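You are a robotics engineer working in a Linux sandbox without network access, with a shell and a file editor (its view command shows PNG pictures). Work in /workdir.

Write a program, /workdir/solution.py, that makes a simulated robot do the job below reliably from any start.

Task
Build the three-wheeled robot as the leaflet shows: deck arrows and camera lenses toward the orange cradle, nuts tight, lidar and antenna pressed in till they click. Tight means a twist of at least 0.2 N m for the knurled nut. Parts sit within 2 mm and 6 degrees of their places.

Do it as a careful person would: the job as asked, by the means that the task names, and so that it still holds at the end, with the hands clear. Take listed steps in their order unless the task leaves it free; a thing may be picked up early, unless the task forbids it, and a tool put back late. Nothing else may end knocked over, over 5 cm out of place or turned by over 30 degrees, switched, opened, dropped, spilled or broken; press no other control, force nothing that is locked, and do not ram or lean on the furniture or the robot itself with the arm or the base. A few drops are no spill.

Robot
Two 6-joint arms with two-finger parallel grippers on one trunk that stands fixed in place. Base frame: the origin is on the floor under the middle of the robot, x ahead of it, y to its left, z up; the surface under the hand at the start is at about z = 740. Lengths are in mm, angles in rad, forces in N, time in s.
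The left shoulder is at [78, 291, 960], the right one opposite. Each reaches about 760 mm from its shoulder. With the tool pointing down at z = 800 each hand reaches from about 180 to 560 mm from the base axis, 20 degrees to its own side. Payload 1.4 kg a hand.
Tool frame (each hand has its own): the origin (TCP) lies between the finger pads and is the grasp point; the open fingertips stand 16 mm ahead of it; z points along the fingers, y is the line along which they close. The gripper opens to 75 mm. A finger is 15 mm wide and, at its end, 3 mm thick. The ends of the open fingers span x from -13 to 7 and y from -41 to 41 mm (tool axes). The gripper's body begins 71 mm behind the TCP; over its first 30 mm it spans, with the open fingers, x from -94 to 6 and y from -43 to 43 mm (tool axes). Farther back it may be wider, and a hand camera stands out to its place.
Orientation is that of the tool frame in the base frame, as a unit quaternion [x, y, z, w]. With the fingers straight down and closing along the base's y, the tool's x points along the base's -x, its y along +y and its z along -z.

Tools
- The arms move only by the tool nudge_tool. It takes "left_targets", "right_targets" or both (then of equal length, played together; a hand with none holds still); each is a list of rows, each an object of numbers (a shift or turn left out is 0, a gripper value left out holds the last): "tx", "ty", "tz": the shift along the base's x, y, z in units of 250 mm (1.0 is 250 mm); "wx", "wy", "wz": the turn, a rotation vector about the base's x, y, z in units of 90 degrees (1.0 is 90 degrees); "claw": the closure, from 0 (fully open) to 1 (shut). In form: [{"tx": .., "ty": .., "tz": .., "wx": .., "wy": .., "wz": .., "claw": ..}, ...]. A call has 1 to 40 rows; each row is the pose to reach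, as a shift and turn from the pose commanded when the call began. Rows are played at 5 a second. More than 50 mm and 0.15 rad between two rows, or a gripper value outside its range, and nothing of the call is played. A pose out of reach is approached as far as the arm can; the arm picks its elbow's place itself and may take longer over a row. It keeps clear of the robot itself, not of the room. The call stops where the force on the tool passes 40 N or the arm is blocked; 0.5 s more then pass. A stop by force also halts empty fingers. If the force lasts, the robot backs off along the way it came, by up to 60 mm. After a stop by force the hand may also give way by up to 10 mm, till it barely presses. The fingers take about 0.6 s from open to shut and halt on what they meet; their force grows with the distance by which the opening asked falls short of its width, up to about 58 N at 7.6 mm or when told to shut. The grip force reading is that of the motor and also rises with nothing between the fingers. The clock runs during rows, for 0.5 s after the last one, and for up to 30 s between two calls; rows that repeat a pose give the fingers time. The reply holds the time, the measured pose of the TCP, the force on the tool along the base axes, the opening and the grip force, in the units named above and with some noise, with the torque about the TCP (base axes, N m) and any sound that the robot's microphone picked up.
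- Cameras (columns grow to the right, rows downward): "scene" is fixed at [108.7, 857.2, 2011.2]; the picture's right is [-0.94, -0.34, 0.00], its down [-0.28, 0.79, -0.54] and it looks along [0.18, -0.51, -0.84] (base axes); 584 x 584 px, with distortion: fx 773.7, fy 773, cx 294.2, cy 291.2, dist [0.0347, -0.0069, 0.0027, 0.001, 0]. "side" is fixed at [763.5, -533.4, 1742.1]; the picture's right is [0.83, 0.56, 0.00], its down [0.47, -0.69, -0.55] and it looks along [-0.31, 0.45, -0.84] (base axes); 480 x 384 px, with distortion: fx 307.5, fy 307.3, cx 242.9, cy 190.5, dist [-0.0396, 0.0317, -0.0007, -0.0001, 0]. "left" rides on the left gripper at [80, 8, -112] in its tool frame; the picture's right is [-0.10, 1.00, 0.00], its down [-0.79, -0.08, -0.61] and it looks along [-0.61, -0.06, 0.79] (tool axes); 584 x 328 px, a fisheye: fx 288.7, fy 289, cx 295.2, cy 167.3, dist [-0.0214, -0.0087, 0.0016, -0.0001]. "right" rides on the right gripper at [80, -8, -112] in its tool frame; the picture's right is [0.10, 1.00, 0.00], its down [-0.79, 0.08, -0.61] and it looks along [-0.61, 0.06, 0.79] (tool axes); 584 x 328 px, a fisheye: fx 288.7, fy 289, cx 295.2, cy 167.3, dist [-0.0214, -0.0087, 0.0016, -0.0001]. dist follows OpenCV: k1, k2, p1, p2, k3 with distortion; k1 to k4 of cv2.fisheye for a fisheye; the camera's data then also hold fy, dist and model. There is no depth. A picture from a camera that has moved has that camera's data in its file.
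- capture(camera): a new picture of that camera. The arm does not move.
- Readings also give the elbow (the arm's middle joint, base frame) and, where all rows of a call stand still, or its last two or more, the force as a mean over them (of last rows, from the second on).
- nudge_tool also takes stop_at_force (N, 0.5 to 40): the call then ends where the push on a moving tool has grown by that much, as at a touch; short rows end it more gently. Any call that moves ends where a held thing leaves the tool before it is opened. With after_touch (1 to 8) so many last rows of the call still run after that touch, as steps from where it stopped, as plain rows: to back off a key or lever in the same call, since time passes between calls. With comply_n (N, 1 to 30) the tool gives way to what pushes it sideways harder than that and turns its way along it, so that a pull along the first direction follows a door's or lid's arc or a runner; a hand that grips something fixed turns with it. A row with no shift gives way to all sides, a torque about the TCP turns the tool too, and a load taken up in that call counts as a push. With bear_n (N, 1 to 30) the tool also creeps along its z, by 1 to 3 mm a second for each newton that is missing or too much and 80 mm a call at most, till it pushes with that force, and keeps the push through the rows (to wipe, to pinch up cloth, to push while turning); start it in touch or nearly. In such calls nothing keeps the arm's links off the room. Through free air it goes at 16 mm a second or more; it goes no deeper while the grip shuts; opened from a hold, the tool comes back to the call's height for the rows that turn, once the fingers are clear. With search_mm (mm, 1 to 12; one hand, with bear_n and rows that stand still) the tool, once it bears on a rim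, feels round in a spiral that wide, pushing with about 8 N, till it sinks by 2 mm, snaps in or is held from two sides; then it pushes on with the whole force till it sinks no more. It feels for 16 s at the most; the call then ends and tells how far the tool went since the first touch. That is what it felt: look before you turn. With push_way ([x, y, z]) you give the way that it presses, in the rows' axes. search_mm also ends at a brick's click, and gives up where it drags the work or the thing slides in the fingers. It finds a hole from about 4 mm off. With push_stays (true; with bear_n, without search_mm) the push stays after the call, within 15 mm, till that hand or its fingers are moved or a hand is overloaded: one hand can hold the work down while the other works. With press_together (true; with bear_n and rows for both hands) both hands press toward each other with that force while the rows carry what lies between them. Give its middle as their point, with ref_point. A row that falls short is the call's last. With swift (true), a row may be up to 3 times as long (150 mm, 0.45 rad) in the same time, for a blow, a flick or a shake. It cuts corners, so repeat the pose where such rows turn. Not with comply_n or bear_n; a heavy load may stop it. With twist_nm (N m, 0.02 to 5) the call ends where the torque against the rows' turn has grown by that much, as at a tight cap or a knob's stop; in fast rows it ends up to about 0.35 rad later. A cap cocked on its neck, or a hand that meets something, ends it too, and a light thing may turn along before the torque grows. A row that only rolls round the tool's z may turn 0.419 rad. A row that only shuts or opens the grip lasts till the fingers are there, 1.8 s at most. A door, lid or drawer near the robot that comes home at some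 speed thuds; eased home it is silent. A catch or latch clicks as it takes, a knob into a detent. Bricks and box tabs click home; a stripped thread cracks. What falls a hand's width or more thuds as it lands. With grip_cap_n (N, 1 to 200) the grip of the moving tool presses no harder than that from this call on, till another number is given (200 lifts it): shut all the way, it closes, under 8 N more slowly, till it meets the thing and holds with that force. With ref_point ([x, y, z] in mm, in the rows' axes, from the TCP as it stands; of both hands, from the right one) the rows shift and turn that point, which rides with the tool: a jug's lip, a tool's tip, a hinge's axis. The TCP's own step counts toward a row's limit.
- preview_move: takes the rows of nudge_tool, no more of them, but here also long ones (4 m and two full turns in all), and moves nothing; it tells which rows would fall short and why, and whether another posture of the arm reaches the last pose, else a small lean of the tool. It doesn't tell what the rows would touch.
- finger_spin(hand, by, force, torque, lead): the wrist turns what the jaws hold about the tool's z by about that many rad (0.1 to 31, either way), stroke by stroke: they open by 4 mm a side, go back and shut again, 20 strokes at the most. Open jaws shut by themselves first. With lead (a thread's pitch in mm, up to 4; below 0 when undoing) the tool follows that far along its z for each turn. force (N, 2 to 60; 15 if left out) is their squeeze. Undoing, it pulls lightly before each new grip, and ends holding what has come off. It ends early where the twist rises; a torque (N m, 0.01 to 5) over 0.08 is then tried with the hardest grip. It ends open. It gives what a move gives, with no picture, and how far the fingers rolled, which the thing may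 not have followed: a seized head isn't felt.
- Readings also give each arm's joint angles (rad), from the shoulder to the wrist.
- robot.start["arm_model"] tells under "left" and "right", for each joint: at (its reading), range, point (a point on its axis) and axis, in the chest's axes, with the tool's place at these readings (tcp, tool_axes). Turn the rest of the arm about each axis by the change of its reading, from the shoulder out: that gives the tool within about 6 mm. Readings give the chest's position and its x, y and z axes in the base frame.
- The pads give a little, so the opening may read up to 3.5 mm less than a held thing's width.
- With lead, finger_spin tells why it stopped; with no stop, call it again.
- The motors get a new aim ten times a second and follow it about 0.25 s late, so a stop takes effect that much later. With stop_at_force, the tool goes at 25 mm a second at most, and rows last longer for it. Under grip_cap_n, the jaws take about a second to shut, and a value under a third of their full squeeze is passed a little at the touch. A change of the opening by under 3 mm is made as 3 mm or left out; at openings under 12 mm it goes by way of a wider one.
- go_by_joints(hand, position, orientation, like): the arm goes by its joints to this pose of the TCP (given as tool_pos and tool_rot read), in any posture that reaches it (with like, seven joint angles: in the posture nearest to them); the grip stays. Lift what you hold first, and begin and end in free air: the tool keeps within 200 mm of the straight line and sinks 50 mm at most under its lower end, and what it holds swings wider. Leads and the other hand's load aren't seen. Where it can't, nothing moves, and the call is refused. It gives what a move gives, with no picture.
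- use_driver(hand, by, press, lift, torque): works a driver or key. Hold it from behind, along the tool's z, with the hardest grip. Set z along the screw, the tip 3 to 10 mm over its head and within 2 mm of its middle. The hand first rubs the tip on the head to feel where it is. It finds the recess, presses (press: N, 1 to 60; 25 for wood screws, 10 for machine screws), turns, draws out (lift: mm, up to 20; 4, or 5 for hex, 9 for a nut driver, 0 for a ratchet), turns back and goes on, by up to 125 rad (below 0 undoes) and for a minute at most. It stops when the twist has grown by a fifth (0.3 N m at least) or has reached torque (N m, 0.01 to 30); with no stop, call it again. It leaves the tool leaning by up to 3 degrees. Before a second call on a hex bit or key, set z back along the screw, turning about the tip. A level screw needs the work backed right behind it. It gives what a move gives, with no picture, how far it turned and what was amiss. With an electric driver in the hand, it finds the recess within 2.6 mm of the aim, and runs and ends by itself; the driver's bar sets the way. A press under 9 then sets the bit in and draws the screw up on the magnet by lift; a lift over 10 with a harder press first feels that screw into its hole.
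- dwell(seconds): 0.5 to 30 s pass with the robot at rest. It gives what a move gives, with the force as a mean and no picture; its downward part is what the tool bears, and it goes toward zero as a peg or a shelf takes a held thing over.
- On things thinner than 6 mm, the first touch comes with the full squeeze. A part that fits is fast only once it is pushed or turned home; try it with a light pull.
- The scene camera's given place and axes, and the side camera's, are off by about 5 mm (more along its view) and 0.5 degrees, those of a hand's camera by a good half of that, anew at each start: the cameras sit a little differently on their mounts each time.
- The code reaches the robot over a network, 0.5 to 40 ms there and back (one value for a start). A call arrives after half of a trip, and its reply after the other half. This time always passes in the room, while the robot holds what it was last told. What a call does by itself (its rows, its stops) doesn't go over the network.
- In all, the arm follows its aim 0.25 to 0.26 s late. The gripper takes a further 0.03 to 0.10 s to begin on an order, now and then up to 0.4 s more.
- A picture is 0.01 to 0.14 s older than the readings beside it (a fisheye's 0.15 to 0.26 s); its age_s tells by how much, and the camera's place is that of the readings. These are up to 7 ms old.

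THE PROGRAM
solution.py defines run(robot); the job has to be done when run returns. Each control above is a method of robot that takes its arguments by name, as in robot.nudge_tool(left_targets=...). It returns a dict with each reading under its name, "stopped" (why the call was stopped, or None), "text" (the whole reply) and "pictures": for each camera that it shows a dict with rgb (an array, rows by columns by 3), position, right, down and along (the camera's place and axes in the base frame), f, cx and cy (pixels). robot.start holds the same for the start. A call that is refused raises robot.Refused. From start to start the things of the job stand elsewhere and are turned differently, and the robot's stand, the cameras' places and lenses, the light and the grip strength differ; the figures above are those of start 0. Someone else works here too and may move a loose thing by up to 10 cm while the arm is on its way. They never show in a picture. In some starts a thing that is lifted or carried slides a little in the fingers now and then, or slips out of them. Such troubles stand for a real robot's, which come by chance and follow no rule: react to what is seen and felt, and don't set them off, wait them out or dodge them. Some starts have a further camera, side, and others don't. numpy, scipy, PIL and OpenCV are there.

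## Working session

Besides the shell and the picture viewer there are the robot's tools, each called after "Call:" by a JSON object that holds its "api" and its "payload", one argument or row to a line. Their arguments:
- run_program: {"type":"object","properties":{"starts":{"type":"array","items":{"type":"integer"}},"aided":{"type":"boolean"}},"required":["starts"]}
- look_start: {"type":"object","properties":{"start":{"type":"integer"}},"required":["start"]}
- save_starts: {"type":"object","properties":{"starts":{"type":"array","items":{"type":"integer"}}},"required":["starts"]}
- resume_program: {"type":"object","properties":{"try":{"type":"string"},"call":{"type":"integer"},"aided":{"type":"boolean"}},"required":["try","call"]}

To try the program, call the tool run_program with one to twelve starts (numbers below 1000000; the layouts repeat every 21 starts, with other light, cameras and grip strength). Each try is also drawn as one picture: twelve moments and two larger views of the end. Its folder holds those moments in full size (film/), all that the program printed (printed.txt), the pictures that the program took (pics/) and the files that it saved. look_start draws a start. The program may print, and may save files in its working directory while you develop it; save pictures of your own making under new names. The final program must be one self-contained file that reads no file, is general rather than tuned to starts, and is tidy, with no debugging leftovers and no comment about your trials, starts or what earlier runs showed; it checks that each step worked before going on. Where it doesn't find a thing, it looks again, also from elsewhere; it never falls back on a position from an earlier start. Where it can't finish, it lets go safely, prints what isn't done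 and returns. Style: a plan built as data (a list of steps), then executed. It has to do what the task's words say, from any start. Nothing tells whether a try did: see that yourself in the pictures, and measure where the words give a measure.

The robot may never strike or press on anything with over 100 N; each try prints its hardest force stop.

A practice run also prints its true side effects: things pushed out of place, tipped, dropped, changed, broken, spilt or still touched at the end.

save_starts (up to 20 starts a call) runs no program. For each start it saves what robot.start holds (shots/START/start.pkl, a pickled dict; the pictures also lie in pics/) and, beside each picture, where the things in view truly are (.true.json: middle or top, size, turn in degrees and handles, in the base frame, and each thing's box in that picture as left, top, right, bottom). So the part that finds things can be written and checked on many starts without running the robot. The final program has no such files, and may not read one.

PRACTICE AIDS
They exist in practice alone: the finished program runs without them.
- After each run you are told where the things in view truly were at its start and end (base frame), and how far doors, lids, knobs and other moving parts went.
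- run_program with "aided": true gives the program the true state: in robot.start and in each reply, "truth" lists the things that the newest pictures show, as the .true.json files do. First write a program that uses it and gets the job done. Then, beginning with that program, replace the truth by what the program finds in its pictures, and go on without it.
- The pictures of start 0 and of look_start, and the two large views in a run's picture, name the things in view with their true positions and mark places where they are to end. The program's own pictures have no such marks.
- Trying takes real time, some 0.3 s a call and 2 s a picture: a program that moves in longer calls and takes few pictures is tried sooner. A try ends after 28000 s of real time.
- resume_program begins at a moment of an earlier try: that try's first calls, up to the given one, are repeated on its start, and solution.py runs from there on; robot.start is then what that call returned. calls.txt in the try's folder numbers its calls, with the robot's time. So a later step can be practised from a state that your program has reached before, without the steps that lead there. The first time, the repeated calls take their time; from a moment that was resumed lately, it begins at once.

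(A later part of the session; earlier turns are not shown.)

```bash
cd /workdir; cat src/i_grasps.py src/k_plan.py
```

```text
# ---------------------------------------------------------------- grasps and moves

HOVER, DETOUR, GRAZE = 45.0, 2.5, -2.0
NUT_WIDTH, NUT_FREE = 26.2, 37.5
ACROSS = turn("z", np.pi / 2)
PAD = np.array([(4.9, 13.3), (-3.6, 13.3), (-22, -8), (4.9, -8)])
LOW_BALLS = np.array([(82, 0, -115, 18), (5, 0, 14.5, 1.5), (-3, 0, 14.5, 1.5), (-85, 0, -66, 14), (-44, 0, -165, 35)])
PINCHES = turn("y", np.pi - radians(np.arange(42, 63, 2))) @ shift(4.6, 0, -14.3)

# Pairs of faces that the pads can take: the frame between them, whose y is the line of closing, then their
# distance and their half sizes along x and z. A cylinder is touched along a line, so one half size is 0.
HANDLES = {
    "drive": [(np.eye(4), 35.1, 13.5, 14.4),
              *((shift(30.8) @ turn("x", radians(roll)), 54, 9.5, 0) for roll in range(-45, 46, 9))],
    "short": [(np.eye(4), 14, 0, 15), (SIDES[0], 30, 5, 5)],
    "long": [(np.eye(4), 14, 0, 25), (SIDES[0], 50, 5, 5)],
    "lower": [(shift(-8.1, 0, 10) @ ACROSS, 42.4, 39, 6), (shift(52.1, 0, 7.5) @ ACROSS, 40.4, 31, 3.5),
              (shift(52.1, 0, 7.5), 62.4, 20, 3.5), *((shift(-8.1, y, 10), 2.3, 12, 6) for y in (-38.1, 38.1))],
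    "upper": [*((shift(z=10.5) @ way, 37, 0, 6.5) for way in ROUND[:12]), (shift(57.9, 0, 7.5) @ ACROSS, 30.3, 36, 3.5)],
    "nut": [(shift(z=11.65), NUT_WIDTH, 0, 5.3)],
    "battery": [(shift(z=15) @ ACROSS, 35.3, 35.5, 15), (shift(z=15), 71, 17.6, 15)],
    "computer": [(shift(z=8.35) @ ACROSS, 33, 27.6, 8.35), (shift(z=8.35), 55.2, 16.5, 8.35)],
    "stereo": [(shift(z=14) @ ACROSS, 22.6, 14, 14), (shift(z=14), 64.6, 11.3, 14)],
    "lidar": [(shift(z=32.8), 46.2, 0, 10.5)],
    "antenna": [(shift(z=48), 8.3, 0, 20)],
}


class Grasps:
    """The tool poses, in a part's frame, at which the pads hold it firmly and nothing else of the hand touches it."""

    def __init__(self, kind):
        shape, found, pad = SHAPES[kind], [], ConvexHull(PAD).equations
        leans = turn("y", np.pi + radians(np.arange(-135, 136, 7.5)))
        for frame, width, half_x, half_z in HANDLES[kind]:
            face = np.array([(x, 0, z) for x in np.arange(-half_x, half_x + 0.1, 1.5) for z in np.arange(-half_z, half_z + 0.1, 0.5)])
            heights = np.linspace(-half_z, half_z, 2 * int(half_z / 6) + 3) if half_z else [0]
            anchors = [(0, 0, z) for z in heights] + [(x, 0, half_z / 2) for x in (5 - half_x, half_x - 5) if half_x > 15]
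            depths = shift(z=[-4.5, -8, -11.5] if half_x * half_z == 0 else [-7.5, -11])
            for depth, anchor in itertools.product(depths, pose(at=anchors)):
                tools = (anchor @ leans[:, None] @ HALF_TURNS @ depth).reshape(-1, 4, 4)
                points = carry(inverse(tools), face)[..., ::2]
                touch = (points @ pad[:, :2].T + pad[:, 2] < 0).all(-1)[..., None]
                count = touch.sum(1) + 1e-6
                middle = (points * touch).sum(1) / count
                extent = np.sqrt(((points - middle[:, None]) ** 2 * touch).sum((1, 2)) / count[:, 0])
                tools = frame @ tools
                balls = placed(tools, hand_balls("left", width + 5))
                gap = (shape.distance(balls[..., :3].reshape(-1, 3)).reshape(len(tools), -1) - balls[..., 3]).min(1)
                lever = norm(tools[:, :3, 3] + 7 * tools[:, :3, 2] - shape.middle, axis=1)
                cost = ((3.5 / np.maximum(extent, 0.1)) ** 2 + (lever / 40) ** 2 + (max(width - 55, 0) / 9) ** 2
                        + 2 * (width < 6) + 2 * abs(frame[2, 1]) + 0.7 * (half_z == 0))
                found += [(tools[k], width, cost[k]) for k in np.flatnonzero((extent > 1.9) & (gap > 0.5))]
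        tools, widths, costs = (np.array(column) for column in zip(*found))
        signs = ((KINDS[kind].turns[:, None] @ tools) * np.sqrt(np.arange(2, 18)).reshape(4, 4)).sum((2, 3)).min(0)
        unlike = np.unique(signs.round(5), return_index=True)[1]
        self.tools, self.widths, self.costs = tools[unlike], widths[unlike], costs[unlike]


@dataclass
class Move:
    """One pick and one put of a part: at its seat if final, else on the bench."""
    arm: Arm
    grasp: np.ndarray
    width: float
    target: np.ndarray
    final: bool
    cost: float


@dataclass
class Stroke:
    """A turn of the hand round a nut: its first pose from the nut's foot, the angle, and where on that it comes down.

    It follows the nut down to the lowest height only, so as to pass over whatever stands beside it.
    """
    arm: Arm
    first: np.ndarray
    span: float
    entry: float
    lowest: float


class Planner:
    """Chooses hand and grasp for taking a part to its seat, or to a spot on the bench from which that is easier."""

    def __init__(self, rig):
        self.rig, self.sight, self.grasps = rig, rig.sight, {kind: Grasps(kind) for kind in HANDLES}

    def costs(self, body, frames, grasps, widths, rise=HOVER, careful=True, stretch=8):
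        """For each arm, part frame and grasp, how awkward it is to come down on the part from that far above."""
        tools = frames[:, None] @ grasps
        low = (tools[..., 2, :] @ np.c_[LOW_BALLS[:, :3], np.ones(len(LOW_BALLS))].T - LOW_BALLS[:, 3]).min(-1)
        index = np.nonzero((low > BENCH + GRAZE) & (tools[..., 2, 2] < 0.05) & (abs(tools[..., 2, 1]) < 0.7))
        costs = np.full((2, *tools.shape[:2]), np.inf)
        for arm, cost in zip(self.rig.arms.values(), costs):
            ends = arm.joints_for(shift(z=[0, rise])[:, None] @ tools[index])
            cost[index] = arm.strain(ends).mean(0) + 0.8 * (1 + tools[index][:, 2, 2]) + 2 * tools[index][:, 2, 1] ** 2
            elbow = np.nan_to_num(ends[..., 2]).min(0)
            cost[index] += stretch * (np.maximum(1.05 - elbow, 0) ** 2 + np.maximum(1.4 - elbow, 0) ** 2 / 25)
            if careful:
                space, gaps = Space(arm, skip=[body]), np.where(np.isfinite(cost), FAR, GRAZE)
                for height, width in itertools.product(rise * np.linspace(0, 1, 3 + int(rise / 40)) ** 1.5, set(widths)):
                    open_ = np.argwhere((gaps > GRAZE) & (widths == width))
                    for first in range(0, len(open_), 250):
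                        chunk = tuple(open_[first:first + 250].T)
                        found = space.clearance(arm.joints_for(backed(tools[chunk], height)), min(width + 7, OPEN), loaded=False)
                        gaps[chunk] = np.minimum(gaps[chunk], np.nan_to_num(found, nan=GRAZE))
                cost += np.where(gaps > GRAZE, np.maximum(6 - gaps, 0) ** 2 / 14 + 8 * np.maximum(1 - gaps, 0), np.inf)
        return costs

    def stances(self, body):
        """The ways to put the part on the bench: upright, and also on its nearest side if it is not upright now."""
        known, frame = KINDS[body.kind], self.sight.where(body)
        stances = ROUND[:max(len(ROUND) // len(known.turns), 1)] @ known.stances[0]
        if body.kind not in DECKS and (frame @ known.turns)[:, 2, 2].max() < 0.7:
            side = max(SIDES, key=lambda side: side[2, :3] @ frame[2, :3] - np.ptp(body.shape.corners @ side[2, :3]) / 100)
            stances = np.concatenate([stances, ROUND[::3] @ side])
        stances = stances @ shift(*-body.shape.middle)
        return shift(z=-carry(stances, body.shape.corners)[..., 2].min(1)) @ stances

    def spots(self, body):
        """Part frames at free places, indexed by place and stance, then by turns that don't matter; and their costs."""
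        sight, shape, turns, stances = self.sight, body.shape, KINDS[body.kind].turns, self.stances(body)
        places = np.mgrid[215:620:13, -600:600:13, BENCH:BENCH + 1].reshape(3, -1).T + np.r_[sight.random.uniform(0, 13, 2), 0]
        if body.kind in DECKS:
            places[:80] = carry(sight.station, DECK_RACKS.repeat(40, 0) + sight.random.uniform(-1, 1, (80, 3)) * (28, 24, 0))
        reach = norm(carry(stances, shape.edge_points)[..., :2], axis=2).max()
        disc = np.mgrid[-96:97:12, -96:97:12, 9:10].reshape(3, -1).T
        disc = np.vstack([disc[norm(disc[:, :2], axis=1) < reach], *carry(ROUND, [(reach, 0, 9), (reach, 0, 60)])])
        balls = placed(pose(at=places), np.c_[disc, np.zeros(len(disc))])
        room = Space(self.rig.arms["left"], skip=[body]).gaps(balls, floor=1).min(1)
        room[:80] *= 2 if body.kind in DECKS else 1
        room[~sight.on_bench(places, reach + 25)] = 0
        far = np.array([norm((places - arm_base(hand))[:, :2], axis=1) for hand in HANDS])
        chosen, free = [], room > 6.5
        for distance in [far.max(0), *far] * 6:
            if free.any():
                chosen.append(np.where(free, abs(distance - 400) / 10 - np.minimum(room, 25), np.inf).argmin())
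                free &= norm(places - places[chosen[-1]], axis=1) > 30 + 3 * len(chosen)
        frames = pose(at=places[chosen])[:, None, None] @ stances[:, None] @ turns
        return frames.reshape(-1, len(turns), 4, 4), np.repeat(np.maximum(25 - room[chosen], 0) / 15, len(stances))

    def plan(self, body, seats, seat_costs, rise, whim):
        """The first move of the cheapest way to any of these seat frames; None if there is no way from where it is.

        The costs of the picks are blurred by the whim, so that a further try is not the same as the last.
        """
        grasps, turns = self.grasps[body.kind], KINDS[body.kind].turns
        picks = self.costs(body, self.sight.where(body) @ turns, grasps.tools, grasps.widths)
        picks += whim * self.sight.random.random(picks.shape) + whim * self.sight.random.random((2, 1, 1))
        puts = self.costs(body, seats, grasps.tools, grasps.widths, rise, stretch=50) + seat_costs[..., None]
        ranks = [(costs.min((0, 1)) + grasps.costs) for costs in (picks, puts)]
        if not np.isfinite(ranks[0]).any():
            return None
        chosen = np.unique([np.argsort(rank)[:150] for rank in (*ranks, (picks.min(1) + puts.min(1)).min(0) + grasps.costs)])
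        picks, puts, effort = picks[..., chosen], puts[..., chosen], grasps.costs[chosen]
        tools, widths = grasps.tools[chosen], grasps.widths[chosen]
        taken, seated = picks.min(1) + effort, puts.min(1)
        onward = seated
        if (taken + seated).min() >= ranks[0].min() + ranks[1].min() + DETOUR:
            spots, spot_costs = self.spots(body)
            rests, checked = np.zeros((2, len(spots), len(chosen))), {}
            for spot, frames in enumerate(spots):
                rests[:, spot] = self.costs(body, frames, tools, widths, careful=False).min(1)
            while len(spots):
                onward = seated
                for _ in range(2):
                    values = (rests + (onward + effort)[:, None]).min((0, 2)) + spot_costs + DETOUR
                    detours = rests + values[:, None]
                    onward = np.minimum(seated, detours.min(1))
                side, grasp = np.unravel_index((taken + onward).argmin(), taken.shape)
                spot = detours[side, :, grasp].argmin()
                if spot in checked or seated[side, grasp] <= onward[side, grasp]:
                    break
                checked[spot] = self.costs(body, spots[spot], tools, widths)
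                rests[:, spot] = checked[spot].min(1)
        total = taken + onward
        note("plan", body.kind, "direct", (taken + seated).min(), "best", total.min(), "pick", ranks[0].min(), "seat", ranks[1].min())  #dbg
        if not np.isfinite(total).any():
            return None
        side, grasp = np.unravel_index(total.argmin(), total.shape)
        final = seated[side, grasp] <= onward[side, grasp]
        target = seats[puts[side, :, grasp].argmin()] if final else spots[spot, checked[spot][side, :, grasp].argmin()]
        spun = turns[picks[side, :, grasp].argmin()]
        return Move(self.rig.arms[HANDS[side]], spun @ tools[grasp], widths[grasp], target @ inverse(spun), final, total.min())

    def stroke(self, body, seat, whim):
        """A long and easy clockwise turn of the nut; the whim makes it another and a shorter one."""
        grasps, frames = self.grasps[body.kind], pose(at=seat[:3, 3]) @ ROUND[::-1]
        costs, entries = (np.tile(self.costs(body, frames, grasps.tools, grasps.widths + 5, rise, stretch=stretch), (1, 2, 1))
                          for rise, stretch in ((8, 100), (HOVER + 8, 8)))
        costs += grasps.costs + 30 * (grasps.tools[:, 2, 2] > -0.68) + whim * self.sight.random.random((2, 1, len(grasps.costs)))
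        best = np.inf, None
        for count in range(2, 15 - 3 * whim):
            downs = sliding_window_view(entries, count + 1, 1) + abs(np.arange(count + 1) - count / 2) / 2
            effort = (sliding_window_view(costs, count + 1, 1).mean(-1) + downs.min(-1) / 4 + 6) / count
            choice = np.unravel_index(effort.argmin(), effort.shape)
            if effort[choice] < best[0]:
                best = effort[choice], (*choice, count * radians(15), downs[choice].argmin() * radians(15))
        if not best[1]:
            raise Trouble(f"no hand can turn the {body.name}")
        side, start, grasp, span, entry = best[1]
        arm, first = self.rig.arms[HANDS[side]], ROUND[-1 - start % len(ROUND)] @ grasps.tools[grasp]
        postures = arm.joints_for(pose(at=seat[:3, 3]) @ turn("z", np.linspace(0, -span, 30)) @ first)
        gap = min(Space(arm, skip=[body]).clearance(postures, NUT_FREE + more, loaded=False).min() for more in (0, 4, 8))
        return Stroke(arm, first, span, entry, min(4 - gap, 3.5))

    def haul(self, body, whim):
        """The arm, a pinch that bites past the part's nearer flank however askew, its width, and a free way to drag it nearer."""
        frame, tools, sizes = self.sight.where(body), [], []
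        points, middle = carry(frame, body.shape.edge_points), carry(frame, body.shape.middle)
        heights = BENCH + np.maximum(np.array([0.6, 0.75, 0.9]) * np.ptp(points[:, 2]), 13)
        for heading, bite, height in itertools.product(turn("z", radians(np.arange(-90, 91, 6))), (5, 7, 9, 12, 16), heights):
            along, across = (points @ heading[:3, :2]).T
            tip = along[abs(across - (across.max() + across.min()) / 2) > np.ptp(across) / 2 - 0.7].min() + bite
            low, high = np.percentile(across[along < tip + 4], (0, 100))
            if high - low < OPEN - 7:
                tools += list(heading @ shift(tip, (low + high) / 2, height) @ PINCHES)
                sizes += [(4 * np.ceil((high - low) / 4), bite)] * len(PINCHES)
        tools, (widths, bites) = np.reshape(tools, (-1, 4, 4)), np.reshape(sizes, (-1, 2)).T
        costs = self.costs(body, UPRIGHT, tools, widths, stretch=2)[:, 0] + 120 / bites + (np.maximum(widths - 52, 0) / 7) ** 2
        if not np.isfinite(costs).any():
            return None
        side, best = np.unravel_index((costs + whim * self.sight.random.random(costs.shape)).argmin(), costs.shape)
        arm = self.rig.arms[HANDS[side]]
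        out = arm.outward(middle)
        ways = carry(turn("z", radians(np.arange(-75, 76, 15))), np.outer((-35, -55, -80), out)).reshape(-1, 3) + 2 * UP
        stages = pose(at=ways[:, None] * np.linspace(0.25, 1, 4)[:, None])
        room = Space(arm, skip=[body]).gaps(placed(stages, np.r_[middle, norm((points - middle)[:, :2], axis=1).max()][None]), floor=1)
        efforts = self.costs(body, stages.reshape(-1, 4, 4), tools[[best]], widths[[best]], 10, stretch=0)[side].reshape(len(ways), -1)
        efforts = np.minimum(efforts, 100).mean(1) + np.maximum(8 - room, 0).max((1, 2)) + ways @ out / 4
        note("haul", arm.hand, "cost", costs[side, best], "bite", bites[best], "width", widths[best], "lean", np.degrees(np.arccos(-tools[best][2, 2])), np.degrees(arm.joints_for(tools[best])), "way", ways[efforts.argmin()], efforts.min(), room[efforts.argmin()].min())  #dbg
        return arm, inverse(frame) @ tools[best], widths[best], ways[efforts.argmin()]

    def spot_for(self, arm):
        """Where the arm can set down what it holds."""
        body = arm.load
        spots, spot_costs = self.spots(body)
        frames, grasp = spots.reshape(-1, 4, 4), inverse(self.sight.belief.values[body])
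        for careful in (True, False):
            costs = self.costs(body, frames, grasp[None], np.array([arm.opening]), careful=careful)[HANDS.index(arm.hand), :, 0]
            if np.isfinite(costs).any():
                return frames[(costs + spot_costs.repeat(spots.shape[1])).argmin()]
        raise Trouble(f"there is no place to set the {body.name} down")
# ---------------------------------------------------------------- the job

PLAN = [
    *(Step("drive", "chassis", third @ shift(78, 0, 45), 11.4) for third in THIRDS),
    *(Step("short", "chassis", third @ shift(-STUD_OUT, 0, 45), 101, (0, 12, 24, 36)) for third in THIRDS),
    Step("lower", "chassis", shift(z=60), 71, (0, 10, 20)),
    Step("computer", "lower", shift(52.1, 0, 4), 7, finish="centre"),
    Step("battery", "lower", shift(-8.1, 0, 4), 12, finish="centre"),
    *(Step("long", "chassis", third @ shift(-STUD_OUT, 0, 89), 67, (0, 12, 24, 36)) for third in THIRDS),
    Step("upper", "chassis", shift(z=114), 17),
    *(Step("nut", "chassis", third @ shift(-STUD_OUT, 0, 118), 13, (6.7,), "screw") for third in THIRDS),
    Step("antenna", "upper", shift(-30.2, 52, 12.6), 8, (2,), "press", 3),
    Step("lidar", "upper", shift(z=8.7), 8.3, (2,), "push", 3),
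    Step("stereo", "upper", shift(57.9, 0, 4), 7, finish="centre"),
]


def run(robot):
    hands, todo = Hands(Eyes(Rig(robot))), list(PLAN)
    try:
        hands.eyes.calibrate()
        hands.eyes.survey()
        checkpoint(hands.eyes, "surveyed")  #dbg
        while todo:
            note("=== STEP", len(PLAN) - len(todo), todo[0].kind)  #dbg
            hands.place(todo[0])
            todo.pop(0)
            checkpoint(hands.eyes)  #dbg
    except hands.rig.troubles as trouble:
        print(f"Giving up: {trouble}.")
        note(traceback.format_exc())  #dbg
        with suppress(*hands.rig.troubles):
            hands.recover(todo[0])
    for arm in hands.rig.arms.values():
        with suppress(*hands.rig.troubles):
            park(arm)
    print("Not fitted: " + ", ".join(KINDS[step.kind].name for step in todo) if todo else "The robot is built.")
```

```bash
cd /workdir; grep -n "stroke\|swing\|TROUBLE\|height\|tighten\|=== STEP\|pick miss" runs/042_start253/notes.txt | sed -n '/STEP 13/,$p' | cut -c1-230 | head -90
```

```text
1219:[652 1443s] === STEP 13 nut
1234:[660 1454s] pick miss [ 1.6  -0.67 -0.3   0.02  0.12 -0.3 ] above 19.12 opening 42.20
1278:[675 1483s]   rub 0 [-4.91  1.76 -0.68 -1.48 -2.73  0.  ] swing 7 lag [ 0.35  1.7  -0.78  1.18 -0.01  0.01]
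1279:[676 1487s]   rub 1 [-3.6  -0.7  -0.81 -1.51 -2.75  0.  ] swing 7.00 lag [-0.59  1.68 -0.82  1.07 -0.02  0.01]
1280:[677 1492s]   rub 2 [-2.83  1.31 -0.63 -1.51 -2.76  0.  ] swing 8.22 lag [ 0.48  1.71 -0.86  0.95 -0.02  0.01]
1281:[678 1498s]   rub 3 [-2.87 -1.35 -0.58 -1.43 -2.8   0.  ] swing 9.61 lag [-0.73  1.78 -1.07  0.94  0.14  0.  ]
1282:[679 1503s]   rub 4 [-1.81  0.94 -0.53 -1.44 -2.86  0.  ] swing 10.75 lag [ 0.78  1.58 -0.98  0.9   0.15  0.01]
1283:[680 1510s]   rub 5 [-0.44 -1.76 -1.75 -1.34 -2.9   0.  ] swing 12.00 lag [-0.85  1.34 -0.74  0.89  0.37  0.02]
1284:[681 1516s]   rub 6 [-0.18  1.21 -3.91 -1.33 -2.75  0.  ] swing 12.00 lag [ 0.88  1.42 -0.77  0.94  0.15 -0.  ]
1295:[688 1527s] stroke left 75.00 lowest -0.48 lean 45.00 [ 0.   0.  11.5] ((-33.00 60.00 45.00 42.00 -32.00 -38.00) (-20.00 56.00 53.00 34.00 27.00 30.00))
1304:[695 1533s] pick miss [ 2.1   0.6   0.18 -0.02  0.31 -0.17] above 18.95 opening 42.20
1305:[696 1537s]   swing 0.00 h 5.45 M (-0.04 0.01 -0.10) 37.30 0.10 lag [-0.34  1.94 -1.5   2.12 -1.04 -1.71] off [ 2.44 -2.64  5.15]
1306:[697 1544s]   swing 75.00 h 5.45 M (-0.05 0.06 0.14) 25.80 12.80 lag [ 0.7   1.69 -1.51  1.54  1.15  2.16] off [ 2.55 -1.49  1.32]
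1307:[698 1551s]   swing 0.00 h 5.27 M (-0.05 -0.04 -0.06) 37.70 0.00 lag [-0.41  1.46 -1.03  1.31 -1.06 -1.58] off [ 1.3  -1.61  1.48]
1308:[699 1559s]   swing 75.00 h 5.27 M (-0.04 0.08 0.13) 26.20 16.00 lag [ 0.69  1.97 -2.97  3.66  0.86  2.5 ] off [ 4.61 -1.09 -0.67]
1309:[700 1566s]   swing 0.00 h 5.08 M (-0.07 -0.05 -0.06) 37.30 0.00 lag [-0.47  1.53 -1.    1.04 -1.08 -1.01] off [ 1.19 -1.02  1.92]
1313:[702 1567s] height 5.31
1314:[703 1575s]   swing 75.00 h 5.31 M (-0.04 0.07 0.09) 25.80 14.00 lag [ 0.51  1.11 -1.02  2.    1.29  1.87] off [ 4.3  -1.29  0.61]
1315:[704 1582s]   swing 0.00 h 5.12 M (-0.02 -0.03 -0.06) 37.70 0.10 lag [-0.43  1.23 -0.4   1.01 -1.3  -1.31] off [ 1.46 -2.9   2.45]
1316:[705 1589s]   swing 75.00 h 5.12 M (-0.03 0.07 0.06) 26.20 15.70 lag [ 0.72  1.2  -0.8   1.43  0.86  2.37] off [ 4.48 -1.57  0.97]
1317:[706 1595s]   swing 0.00 h 4.93 M (-0.08 -0.01 -0.08) 37.30 0.10 lag [-0.45  1.34 -0.65  0.99 -1.3  -1.59] off [ 1.24 -1.89  1.82]
1318:[707 1604s]   swing 75.00 h 4.93 M (-0.05 0.06 0.12) 25.80 13.40 lag [ 0.74  1.54 -1.85  2.58  0.97  2.16] off [ 4.76 -1.06 -0.18]
1319:[708 1610s]   swing 0.00 h 4.75 M (-0.06 -0.01 -0.08) 37.70 0.00 lag [-0.58  1.03 -0.39  1.16 -1.3  -1.6 ] off [ 2.96 -1.72  0.65]
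1323:[710 1612s] height 4.80
1324:[711 1618s]   swing 75.00 h 4.80 M (-0.03 0.11 0.10) 26.20 15.30 lag [ 0.71  1.45 -2.39  3.84  1.89  2.24] off [ 5.77 -0.62 -1.45]
1325:[712 1625s]   swing 0.00 h 4.62 M (-0.04 0.01 -0.07) 37.00 0.10 lag [-0.57  1.53 -1.31  1.57 -1.19 -1.72] off [ 2.03 -0.65  1.07]
1326:[713 1632s]   swing 75.00 h 4.62 M (-0.05 0.13 0.12) 25.80 15.40 lag [ 0.6   1.84 -2.64  3.36  0.83  2.27] off [ 4.16 -0.31 -0.36]
1327:[714 1638s]   swing 0.00 h 4.43 M (-0.06 0.04 -0.08) 37.70 0.10 lag [-0.52  1.27 -0.71  1.07 -1.43 -1.6 ] off [ 1.58 -1.58  0.81]
1328:[715 1644s]   swing 75.00 h 4.43 M (-0.06 0.05 0.10) 26.20 16.00 lag [ 0.71  1.08 -0.96  1.64  1.07  2.37] off [ 4.14 -1.02 -0.99]
1329:[716 1650s]   swing 0.00 h 4.24 M (-0.06 -0.02 -0.07) 37.30 0.00 lag [-0.48  1.68 -1.64  1.83 -1.06 -1.6 ] off [ 1.76 -1.    0.9 ]
1336:[718 1653s] height 4.16
1337:[719 1660s]   swing 75.00 h 4.16 M (-0.07 0.06 0.12) 25.80 12.20 lag [ 0.25  1.65 -2.47  3.37  1.83  1.82] off [ 1.17  5.69 -1.69]
1338:[720 1666s]   swing 0.00 h 3.97 M (-0.07 -0.02 -0.08) 37.70 0.10 lag [-0.58  1.02 -0.1   0.95 -1.38 -1.56] off [ 3.1  -2.2   1.96]
1339:[721 1673s]   swing 75.00 h 3.97 M (-0.01 0.13 0.13) 25.80 13.60 lag [ 0.05  1.57 -1.53  1.6   1.7   2.33] off [-1.99  5.23 -0.11]
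1340:[722 1679s]   swing 0.00 h 3.79 M (-0.06 -0.01 -0.10) 37.70 0.10 lag [-0.51  1.16 -0.44  1.1  -1.27 -1.61] off [ 2.42 -2.05  1.66]
1341:[723 1685s]   swing 75.00 h 3.79 M (-0.03 0.04 0.12) 25.80 13.80 lag [ 0.01  1.48 -1.35  1.35  1.59  2.34] off [-2.27  5.1  -0.23]
1342:[724 1691s]   swing 0.00 h 3.60 M (-0.06 0.03 -0.05) 37.70 0.30 lag [-0.41  1.24 -0.52  1.27 -1.15 -1.57] off [ 2.2  -2.91  2.42]
1346:[726 1693s] height 3.71
1347:[727 1700s]   swing 75.00 h 3.71 M (-0.04 0.07 0.10) 25.80 13.60 lag [ 0.11  1.76 -1.39  0.58  1.55  1.77] off [-3.44  3.85  0.45]
1348:[728 1707s]   swing 0.00 h 3.52 M (-0.05 -0.02 -0.08) 37.70 0.00 lag [-0.52  1.57 -1.16  1.59 -1.27 -1.67] off [ 2.3  -1.69  2.17]
1349:[729 1713s]   swing 75.00 h 3.52 M (-0.03 0.08 0.11) 25.80 13.30 lag [ 0.05  2.02 -2.26  2.04  1.65  2.28] off [-2.55  4.59  0.62]
1350:[730 1719s]   swing 0.00 h 3.34 M (-0.08 -0.01 -0.09) 37.70 0.00 lag [-0.44  1.75 -1.7   1.77 -1.02 -1.67] off [ 1.34 -0.87  1.3 ]
1351:[731 1725s]   swing 75.00 h 3.34 M (-0.03 0.06 0.10) 25.80 13.20 lag [ 0.07  1.8  -1.67  1.01  1.81  2.18] off [-3.85  3.91  0.08]
1352:[732 1732s]   swing 0.00 h 3.15 M (-0.09 0.01 -0.06) 37.70 0.00 lag [-0.55  1.76 -1.86  1.85 -1.17 -1.62] off [ 1.63 -0.19  0.44]
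1356:[734 1733s] height 3.20
1357:[735 1740s]   swing 75.00 h 3.20 M (-0.06 0.08 0.12) 25.80 13.30 lag [ 0.1   2.03 -2.32  1.62  1.67  2.38] off [-3.25  4.19 -0.65]
1358:[736 1747s]   swing 0.00 h 3.01 M (-0.05 0.01 -0.04) 37.70 0.10 lag [-0.55  1.71 -1.49  1.64 -1.39 -1.81] off [ 1.75 -1.    1.53]
1359:[737 1754s]   swing 75.00 h 3.01 M (-0.05 0.12 0.11) 25.80 13.40 lag [ 0.01  2.16 -2.6   2.2   1.66  2.45] off [-3.29  4.42  0.19]
1360:[738 1761s]   swing 0.00 h 2.82 M (-0.03 0.00 -0.06) 37.70 0.10 lag [-0.66  1.04 -0.27  0.88 -1.4  -1.63] off [ 3.09 -0.93  1.03]
1361:[739 1767s]   swing 75.00 h 2.82 M (-0.05 0.09 0.15) 25.80 13.10 lag [ 0.13  1.63 -1.77  1.77  1.66  2.27] off [-1.68  4.28 -0.67]
1362:[740 1773s]   swing 0.00 h 2.64 M (-0.02 -0.02 -0.05) 37.70 0.10 lag [-0.57  1.45 -1.21  1.36 -1.32 -1.64] off [ 1.71 -0.56  0.25]
1366:[742 1775s] height 2.73
1367:[743 1781s]   swing 75.00 h 2.73 M (-0.05 0.07 0.12) 25.80 13.40 lag [ 0.07  2.05 -2.46  2.    1.67  2.4 ] off [-3.11  4.47 -0.59]
1368:[744 1788s]   swing 0.00 h 2.55 M (-0.06 -0.02 -0.10) 37.70 0.10 lag [-0.52  1.44 -1.17  1.5  -1.22 -1.66] off [ 2.01 -1.2   0.79]
1369:[745 1794s]   swing 75.00 h 2.55 M (-0.06 0.11 0.14) 25.80 13.80 lag [ 0.04  1.82 -2.03  1.86  1.58  2.26] off [-2.5   4.58 -0.13]
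1370:[746 1800s]   swing 0.00 h 2.36 M (-0.08 0.01 -0.10) 37.70 0.00 lag [-0.6   1.43 -0.96  1.59 -1.33 -1.72] off [ 3.05 -1.61  1.98]
1371:[747 1808s]   swing 75.00 h 2.36 M (-0.04 0.10 0.12) 25.80 13.10 lag [ 0.09  1.53 -1.31  1.19  1.63  2.43] off [-2.14  4.24  0.12]
1372:[748 1817s]   swing 0.00 h 2.17 M (-0.04 -0.02 -0.08) 37.70 0.00 lag [-0.49  1.66 -1.33  1.56 -1.25 -1.65] off [ 1.64 -1.41  2.07]
1376:[750 1818s] height 2.30
1377:[751 1826s]   swing 75.00 h 2.30 M (-0.08 0.09 0.09) 25.80 12.80 lag [ 0.05  2.01 -2.08  1.43  1.59  2.29] off [-3.53  4.14  0.49]
1378:[752 1833s]   swing 0.00 h 2.11 M (-0.07 -0.03 -0.07) 37.70 0.00 lag [-0.58  1.88 -2.17  2.22 -1.21 -1.73] off [ 1.98 -0.18  0.26]
1379:[753 1841s]   swing 75.00 h 2.11 M (-0.04 0.11 0.10) 25.80 13.20 lag [ 0.03  1.89 -2.29  1.97  1.63  2.24] off [-3.1   4.42 -0.9 ]
1380:[754 1849s]   swing 0.00 h 1.92 M (-0.03 -0.01 -0.08) 37.70 0.00 lag [-0.5   1.22 -0.76  1.21 -1.1  -1.55] off [ 2.1  -1.3   0.57]
1381:[755 1859s]   swing 75.00 h 1.92 M (-0.04 0.09 0.10) 25.80 13.50 lag [ 0.19  1.75 -1.84  1.53  1.98  2.43] off [-2.5   3.81 -0.56]
1382:[756 1869s]   swing 0.00 h 1.74 M (-0.04 -0.02 -0.04) 37.70 0.10 lag [-0.52  1.26 -0.5   0.94 -1.21 -1.57] off [ 2.13 -1.48  2.13]
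1386:[758 1870s] height 1.86
1387:[759 1878s]   swing 75.00 h 1.86 M (-0.04 0.09 0.14) 25.80 12.80 lag [ 0.02  1.89 -1.91  1.3   1.57  2.23] off [-3.74  4.27 -0.05]
1388:[760 1886s]   swing 0.00 h 1.67 M (-0.04 -0.03 -0.08) 37.70 0.10 lag [-0.54  1.64 -1.16  1.46 -1.33 -1.69] off [ 2.07 -1.38  2.67]
1389:[761 1894s]   swing 75.00 h 1.67 M (-0.07 0.04 0.11) 25.80 13.10 lag [ 0.19  2.02 -1.89  1.18  2.15  2.4 ] off [-3.58  3.55  1.  ]
1390:[762 1902s]   swing 0.00 h 1.49 M (-0.05 -0.06 -0.06) 37.70 0.00 lag [-0.51  1.34 -0.63  0.67 -1.1  -1.4 ] off [ 1.32 -0.39  1.74]
1391:[763 1910s]   swing 75.00 h 1.49 M (-0.04 0.13 0.10) 25.80 13.60 lag [ 0.1   1.63 -1.41  1.24  1.64  2.29] off [-2.12  4.16  0.6 ]
1392:[764 1920s]   swing 0.00 h 1.30 M (-0.07 -0.01 -0.10) 37.70 0.00 lag [-0.49  1.36 -0.53  0.86 -1.33 -1.46] off [ 1.55 -1.83  2.63]
1396:[766 1922s] height 1.39
1397:[767 1932s]   swing 75.00 h 1.39 M (-0.05 0.06 0.14) 25.80 12.60 lag [-0.    1.61 -0.93  0.18  1.42  2.19] off [-3.91  3.65  1.29]
1398:[768 1941s]   swing 0.00 h 1.21 M (-0.08 -0.02 -0.06) 37.70 0.00 lag [-0.54  1.32 -0.86  1.06 -1.32 -1.45] off [ 1.56 -0.99  0.57]
1399:[769 1949s]   swing 75.00 h 1.21 M (-0.05 0.10 0.10) 25.80 13.00 lag [ 0.08  1.47 -1.17  0.63  1.76  2.11] off [-3.56  3.9  -0.77]
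1400:[770 1957s]   swing 0.00 h 1.02 M (-0.08 0.03 -0.06) 37.70 0.10 lag [-0.55  1.59 -1.66  1.97 -1.19 -1.69] off [ 2.25 -0.88  0.13]
1401:[771 1965s]   swing 75.00 h 1.02 M (-0.04 0.09 0.13) 25.80 12.80 lag [ 0.08  1.97 -2.47  2.14  1.9   2.52] off [-3.16  4.41 -1.12]
1402:[772 1973s]   swing 0.00 h 0.83 M (-0.08 0.00 -0.09) 37.70 0.00 lag [-0.45  1.62 -1.6   1.54 -0.92 -1.18] off [ 1.08 -0.51  0.27]
1406:[774 1975s] height 0.81
1407:[775 1982s]   swing 75.00 h 0.81 M (-0.08 0.12 0.11) 25.80 13.40 lag [ 0.07  1.98 -2.29  1.73  1.8   2.3 ] off [-3.65  4.36 -0.61]
1408:[776 1990s]   swing 0.00 h 0.62 M (-0.08 -0.04 -0.04) 37.70 0.00 lag [-0.52  1.47 -0.8   0.57 -1.1  -1.08] off [0.86 0.04 1.82]
1409:[777 1996s]   swing 36.00 h 0.62 M (-0.10 0.10 0.07) 25.80 13.60 lag [ 0.24 -1.82  0.72 -1.11  1.58  1.97] off [-0.03  3.76  0.54]
1410:[778 2002s]   swing 72.00 h 0.53 M (-0.08 0.11 0.10) 25.80 13.30 lag [ 0.09  1.69 -1.61  1.44  1.9   2.1 ] off [-2.41  5.17  0.43]
1411:[779 2010s]   swing 0.00 h 0.44 M (-0.09 -0.02 -0.07) 37.70 0.10 lag [-0.55  1.19 -0.34  0.68 -1.31 -1.49] off [ 1.89 -1.2   1.83]
1412:[780 2017s]   swing 36.00 h 0.44 M (-0.13 0.10 0.11) 25.80 13.50 lag [ 0.13 -1.88  0.68 -0.83  1.24  1.97] off [0.73 3.81 0.33]
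1413:[781 2023s]   swing 72.00 h 0.35 M (-0.04 0.07 0.13) 25.80 13.90 lag [ 0.16  1.39 -1.03  1.05  1.92  2.31] off [-1.53  4.8   0.31]
1414:[782 2031s]   swing 0.00 h 0.26 M (-0.04 0.00 -0.07) 37.70 0.10 lag [-0.37  1.41 -1.09  1.51 -0.93 -1.6 ] off [ 1.54 -1.96  1.21]
1418:[784 2033s] height 0.36
1419:[785 2039s]   swing 36.00 h 0.36 M (-0.08 0.11 0.10) 25.80 13.70 lag [ 0.29 -1.93  0.69 -0.98  1.63  2.07] off [ 0.24  3.57 -0.47]
```

```bash
cd /workdir; sed -n '1329,1337p' runs/042_start253/notes.txt | cut -c1-260; grep -n "stroke\|swing\|TROUBLE\|height\|tighten\|=== STEP\|pick miss" runs/042_start253/notes.txt | sed -n '/STEP 13/,$p' | cut -c1-200 | sed -n '91,200p' | awk '{$1="";print}' | sed 's/M (.*) \([0-9.]* [0-9.]*\) lag.*off/\1 off/' 
```

```text
[716 1650s]   swing 0.00 h 4.24 M (-0.06 -0.02 -0.07) 37.30 0.00 lag [-0.48  1.68 -1.64  1.83 -1.06 -1.6 ] off [ 1.76 -1.    0.9 ]
[718 1651s]    fit left chassis 0.51 48 (-0.85 1586.54) moved [-2.08  1.3  -0.4   0.2   0.3   0.63] sd [1.59 1.45 0.99 0.23 0.26 0.52]
[718 1652s]    fit left upper 0.48 238 (2.94 45595.73) moved [ 0.09  0.13  0.59  0.13 -0.3   0.  ] sd [0.19 0.2  0.2  0.13 0.12 0.23]
[718 1652s]    fit left chassis 0.43 37 (1.30 825.35) moved [-0.89 11.3  -4.44  0.91  0.64 -0.82] sd [6.84 6.18 3.23 0.94 0.98 1.48]
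[718 1653s]    fit left upper 0.78 233 (3.18 47002.80) moved [-4.58 -1.43  1.98 -0.13 -0.12  0.24] sd [5.29 4.69 3.19 0.94 0.98 1.48]
[718 1653s]   doubt left 0.30 (0.44 0.44 0.78) [ 1565.02     0.   44745.22] (0.48 0.70)
[718 1653s]    fit left nut 0.86 52 (4.32 1913.39) moved [-1.07 -1.33 -0.13  0.05  0.14 -0.22] sd [1.21 1.38 0.27 0.3  0.31 1.52]
[718 1653s] height 4.16
[719 1660s]   swing 75.00 h 4.16 M (-0.07 0.06 0.12) 25.80 12.20 lag [ 0.25  1.65 -2.47  3.37  1.83  1.82] off [ 1.17  5.69 -1.69]
 2045s] swing 72.00 h 0.27 25.80 14.20 off [-2.21 5.11 -0.49]
 2053s] swing 0.00 h 0.18 37.70 0.00 off [ 1.54 -0.31 0.8 ]
 2059s] swing 36.00 h 0.18 25.80 13.60 off [-0.25 3.86 -1.06]
 2065s] swing 72.00 h 0.09 25.80 14.10 off [-2.61 5.18 -1.33]
 2072s] swing 0.00 h -0.00 37.70 0.00 off [ 0.63 -0.24 0.96]
 2077s] swing 36.00 h -0.00 25.80 14.20 off [ 0.07 4.22 -0.26]
 2083s] swing 72.00 h -0.09 26.20 17.10 off [-1.8 5.5 -0.25]
 2089s] swing 0.00 h -0.18 37.00 0.00 off [ 1.7 -0.34 0.89]
 2091s] height 0.03
 2096s] swing 36.00 h 0.03 25.10 8.40 off [-5.22 3.83 -0.71]
 2102s] TROUBLE the left arm was stopped: stopped in row 4 (left hand): the held thing left the tool; the commanded pose is now the measured one
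 2110s] stroke left 75.00 lowest 0.04 lean 45.00 [ 0. 0. 11.5] ((-33.00 59.00 49.00 39.00 -32.00 -38.00) (-21.00 54.00 57.00 31.00 27.00 30.00))
 2120s] TROUBLE the nut is not on its stud
 2123s] stroke left 75.00 lowest 2.37 lean 45.00 [ 0. -0. 8.] ((-32.00 61.00 45.00 40.00 -31.00 -37.00) (-20.00 57.00 53.00 33.00 27.00 31.00))
 2131s] pick miss [ 0.58 0.44 0.15 0.06 -0.04 -0.19] above 19.41 opening 38.20
 2132s] swing 28.50 h 0.48 38.00 0.00 off [-1.01 -3.9 -0.29]
 2134s] swing 46.50 h 0.48 38.00 0.00 off [-0.67 3.52 -2.11]
 2137s] swing 28.50 h 0.48 38.00 0.00 off [-0.92 -4.2 1.01]
 2145s] swing 46.50 h 0.48 26.00 32.30 off [-0.56 -0.23 1.24]
 2145s] tighten 0.17
 2148s] swing 28.50 h 0.48 38.00 0.10 off [-1.87 -4.21 0.72]
 2158s] swing 46.50 h 0.48 25.80 34.20 off [-1.13 -0.09 1.04]
 2158s] tighten 0.30
 2160s] swing 28.50 h 0.48 37.70 0.00 off [-1.25 -3.77 2.64]
 2170s] swing 46.50 h 0.48 25.30 51.00 off [ 0.47 -0.28 2.85]
 2170s] tighten 0.48
 2178s] === STEP 14 nut
 2188s] pick miss [-0.4 2. -1.27 0.74 0.22 -0.71] above 19.15 opening 42.20
 2224s] rub 0 [ 0.5 3.09 -0.6 2.5 -1.77 0.02] swing 7 lag [0.41 1.23 0.14 0.96 0.25 0. ]
 2229s] rub 1 [ 1.07 2.84 -0.77 2.97 -1.32 0.02] swing 7.00 lag [-0.4 1.54 0.28 0.86 1.39 -0. ]
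 2235s] rub 2 [ 1.47 5.04 -0.38 3.07 -1.36 0.02] swing 9.10 lag [ 0.85 1.73 0.19 0.92 1.45 -0.01]
 2241s] rub 3 [ 2.28 0.55 -0.76 3.1 -1.34 0.02] swing 10.42 lag [-0.46 1.54 0.29 0.88 1.57 0.01]
 2247s] rub 4 [ 2.5 3.52 -0.42 3. -1.48 0.02] swing 10.83 lag [1.04 1.77 0.17 0.89 1.01 0. ]
 2253s] rub 5 [ 3.96 -0.33 -0.6 3.08 -1.53 0.02] swing 11.84 lag [-0.59 1.46 0.4 0.87 1.16 -0.01]
 2287s] rub 0 [-0.1 1.86 -1.32 2.69 -1.72 0.02] swing 7 lag [0.58 1.16 0.08 1.17 0.24 0.01]
 2292s] rub 1 [-0.1 -0.47 -8.18 2.37 -1.21 0.01] swing 7.00 lag [-0.39 0.82 0.22 1.16 0.54 0.01]
 2306s] stroke left 150.00 lowest 3.50 lean 45.00 [ 3.75 0. 11.75] ((-36.00 47.00 66.00 59.00 -44.00 -77.00) (-15.00 55.00 51.00 75.00 45.00 90.00))
 2315s] pick miss [ 1.18 -0.96 1.11 0.41 0.02 -0. ] above 16.01 opening 42.20
 2320s] swing 0.00 h 6.60 37.30 0.00 off [ 1.73 -1.74 0.63]
 2330s] swing 150.00 h 6.60 26.20 15.50 off [ 4.27 -1.21 2.32]
 2339s] swing 0.00 h 6.23 37.00 0.00 off [ 4. -2.42 3.87]
 2349s] swing 150.00 h 6.23 25.80 13.10 off [ 4.75 -1.13 4.78]
 2358s] swing 0.00 h 5.85 37.70 0.10 off [ 3.35 -1.28 3.28]
 2360s] height 6.12
 2370s] swing 150.00 h 6.12 25.50 12.60 off [ 6.49 -1.04 4.52]
 2379s] swing 0.00 h 5.75 37.50 0.10 off [ 3.79 -2.06 4.76]
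 2386s] TROUBLE the left arm was stopped: stopped in row 6 (left hand): the held thing left the tool; the commanded pose is now the measured one
 2394s] stroke left 150.00 lowest 3.50 lean 37.50 [ 3.23 -0. 12.2 ] ((-33.00 47.00 62.00 62.00 -37.00 -76.00) (-17.00 54.00 50.00 75.00 37.00 87.00))
 2401s] pick miss [ 0.96 0.11 0.51 -0.1 -0.01 0.12] above 15.94 opening 42.20
 2405s] swing 0.00 h 5.86 37.00 0.00 off [ 2.86 -0.6 1.11]
 2415s] swing 150.00 h 5.86 25.80 14.00 off [ 4.65 -1.2 2.65]
 2424s] swing 0.00 h 5.48 37.70 0.20 off [ 2.17 -2.11 1.22]
 2433s] swing 150.00 h 5.48 25.80 15.60 off [ 4.14 -1.43 2.16]
 2442s] swing 0.00 h 5.11 37.70 0.00 off [ 2.94 -1.29 1.22]
 2443s] height 5.17
 2453s] swing 150.00 h 5.17 25.80 15.30 off [ 4.94 -1.65 2.45]
 2461s] swing 0.00 h 4.80 37.70 0.10 off [ 1.62 -0.43 0.25]
 2471s] swing 150.00 h 4.80 25.80 13.10 off [ 2.79 -1.59 1.32]
 2479s] swing 0.00 h 4.42 37.70 0.00 off [ 0.89 -0.17 1.31]
 2489s] swing 150.00 h 4.42 25.80 14.20 off [ 3.57 -1.75 2.6 ]
 2497s] swing 0.00 h 4.05 37.70 0.20 off [ 1.42 -1.25 1.05]
 2499s] height 4.26
 2508s] swing 150.00 h 4.26 25.80 13.90 off [ 3.76 -1.78 1.92]
 2517s] swing 0.00 h 3.88 37.70 0.20 off [2.16 0.1 1.56]
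 2526s] swing 150.00 h 3.88 25.80 14.20 off [ 4.47 -1.71 2.97]
 2534s] swing 0.00 h 3.51 37.70 0.00 off [ 2.07 -0.85 0.84]
 2544s] swing 150.00 h 3.51 25.80 14.60 off [ 4.46 -1.93 2.05]
 2555s] swing 0.00 h 3.13 37.70 0.00 off [ 3.93 -1.23 2.54]
 2556s] height 3.30
 2567s] swing 150.00 h 3.30 26.20 15.40 off [ 5.56 -1.47 3.6 ]
 2577s] swing 0.00 h 2.93 37.30 0.10 off [ 4.22 -2.17 3.16]
 2588s] swing 150.00 h 2.93 26.20 15.90 off [ 6.1 -1.74 3.8 ]
 2599s] swing 0.00 h 2.55 37.30 0.10 off [ 3.32 -2.06 2.29]
 2610s] swing 150.00 h 2.55 26.20 16.70 off [ 4.83 -1.52 2.32]
 2620s] swing 0.00 h 2.18 37.30 0.00 off [ 2.63 -2.12 2.96]
 2622s] height 2.36
 2633s] swing 150.00 h 2.36 26.20 15.60 off [ 4.58 -1.83 3.21]
 2643s] swing 0.00 h 1.98 37.30 0.00 off [ 3.24 -2.02 3.24]
 2654s] swing 150.00 h 1.98 26.20 15.20 off [ 4.68 -1.84 2.59]
 2665s] swing 0.00 h 1.61 37.30 0.10 off [ 2.63 -0.32 2.26]
 2675s] swing 150.00 h 1.61 26.20 16.30 off [ 4.59 -1.7 2.65]
 2685s] swing 0.00 h 1.23 37.30 0.00 off [ 3.41 -1.96 2.83]
 2687s] height 1.38
 2698s] swing 150.00 h 1.38 26.20 15.40 off [ 4.81 -1.94 3.12]
 2708s] swing 0.00 h 1.00 37.30 0.10 off [2.21 0.15 2.43]
 2721s] TROUBLE the left arm was stopped: stopped in row 11 (left hand): the held thing left the tool; the commanded pose is now the measured one
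 2730s] stroke left 120.00 lowest 3.50 lean 37.50 [ 3.23 -0. 12.2 ] ((-33.00 48.00 62.00 62.00 -36.00 -76.00) (-19.00 37.00 81.00 39.00 31.00 50.00))
 2737s] pick miss [ 2.03 1.8 0.5 -0.25 0.17 0.01] above 13.43 opening 42.20
 2741s] swing 0.00 h 0.79 37.50 0.00 off [ 1.03 -0.74 0.53]
 2747s] TROUBLE the left arm was stopped: stopped in row 6 (left hand): the held thing left the tool; the commanded pose is now the measured one
 2751s] stroke right 75.00 lowest 3.00 lean 45.00 [ 0. -0. 11.5] ((35.00 52.00 61.00 30.00 -28.00 -30.00) (48.00 56.00 53.00 38.00 31.00 38.00))
 2762s] pick miss [14.52 -1.08 1.95 1.3 1.63 0.87] above 16.63 opening 42.20
 2765s] TROUBLE the fingers do not get down beside the nut
 2769s] stroke right 75.00 lowest 3.01 lean 45.00 [ 0. -0. 11.5] ((35.00 52.00 61.00 30.00 -28.00 -30.00) (48.00 56.00 53.00 38.00 31.00 38.00))
 2780s] pick miss [ 4.03 0.56 -3.32 1.17 0.61 0.54] above 16.61 opening 42.20
 2782s] TROUBLE the fingers do not get down beside the nut
 2786s] stroke right 75.00 lowest 0.18 lean 45.00 [ 3.75 -0. 11.75] ((35.00 53.00 60.00 30.00 -27.00 -30.00) (47.00 56.00 52.00 38.00 31.00 38.00))
 2797s] pick miss [11.14 2.99 3.41 0.99 1.33 0.41] above 16.02 opening 42.20
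 2799s] TROUBLE the fingers do not get down beside the nut
```

```bash
cd /workdir; cat tmp/pics.py; ls runs/042_start253/pics | sed -n '1,5p'; ls runs/042_start253/pics | wc -l; python tmp/pics.py 042_253 1 2 702 710 718 726
```

```text
# pics.py RUN scale cols idx... : pictures of a tape by call number (resumed runs: offset by base)
exec(open('/workdir/dev/dv.py').read())
import re
run=sys.argv[1]; sc=float(sys.argv[2]); cols=int(sys.argv[3]); L=tape(run)
base=int(re.match(r'\[(\d+)',open(rundir(run)+'/notes.txt').read())[1]); base=base if base>20 else 0
caps=[i+base for i,e in enumerate(L) if e[0]=='capture']
want=[]
for a in sys.argv[4:]:
    lo,_,hi=a.partition('-'); want+=[c for c in caps if int(lo)<=c<=int(hi or lo)]
ims=[]
for c in want:
    cam=L[c-base][1]['camera']; im=L[c-base][2]['pictures'][cam]['rgb']
    im=cv2.resize((255*(im/255.)**.75).astype(np.uint8),None,fx=sc,fy=sc,interpolation=cv2.INTER_CUBIC); cv2.putText(im,f'{c} {cam}',(4,14),0,.5,(255,255,0),1); ims.append(im)
print(want); sheet(ims,cols)
000_left.json
000_left.png
000_right.json
000_right.png
000_scene.json
416
[702, 710, 718, 726]
```

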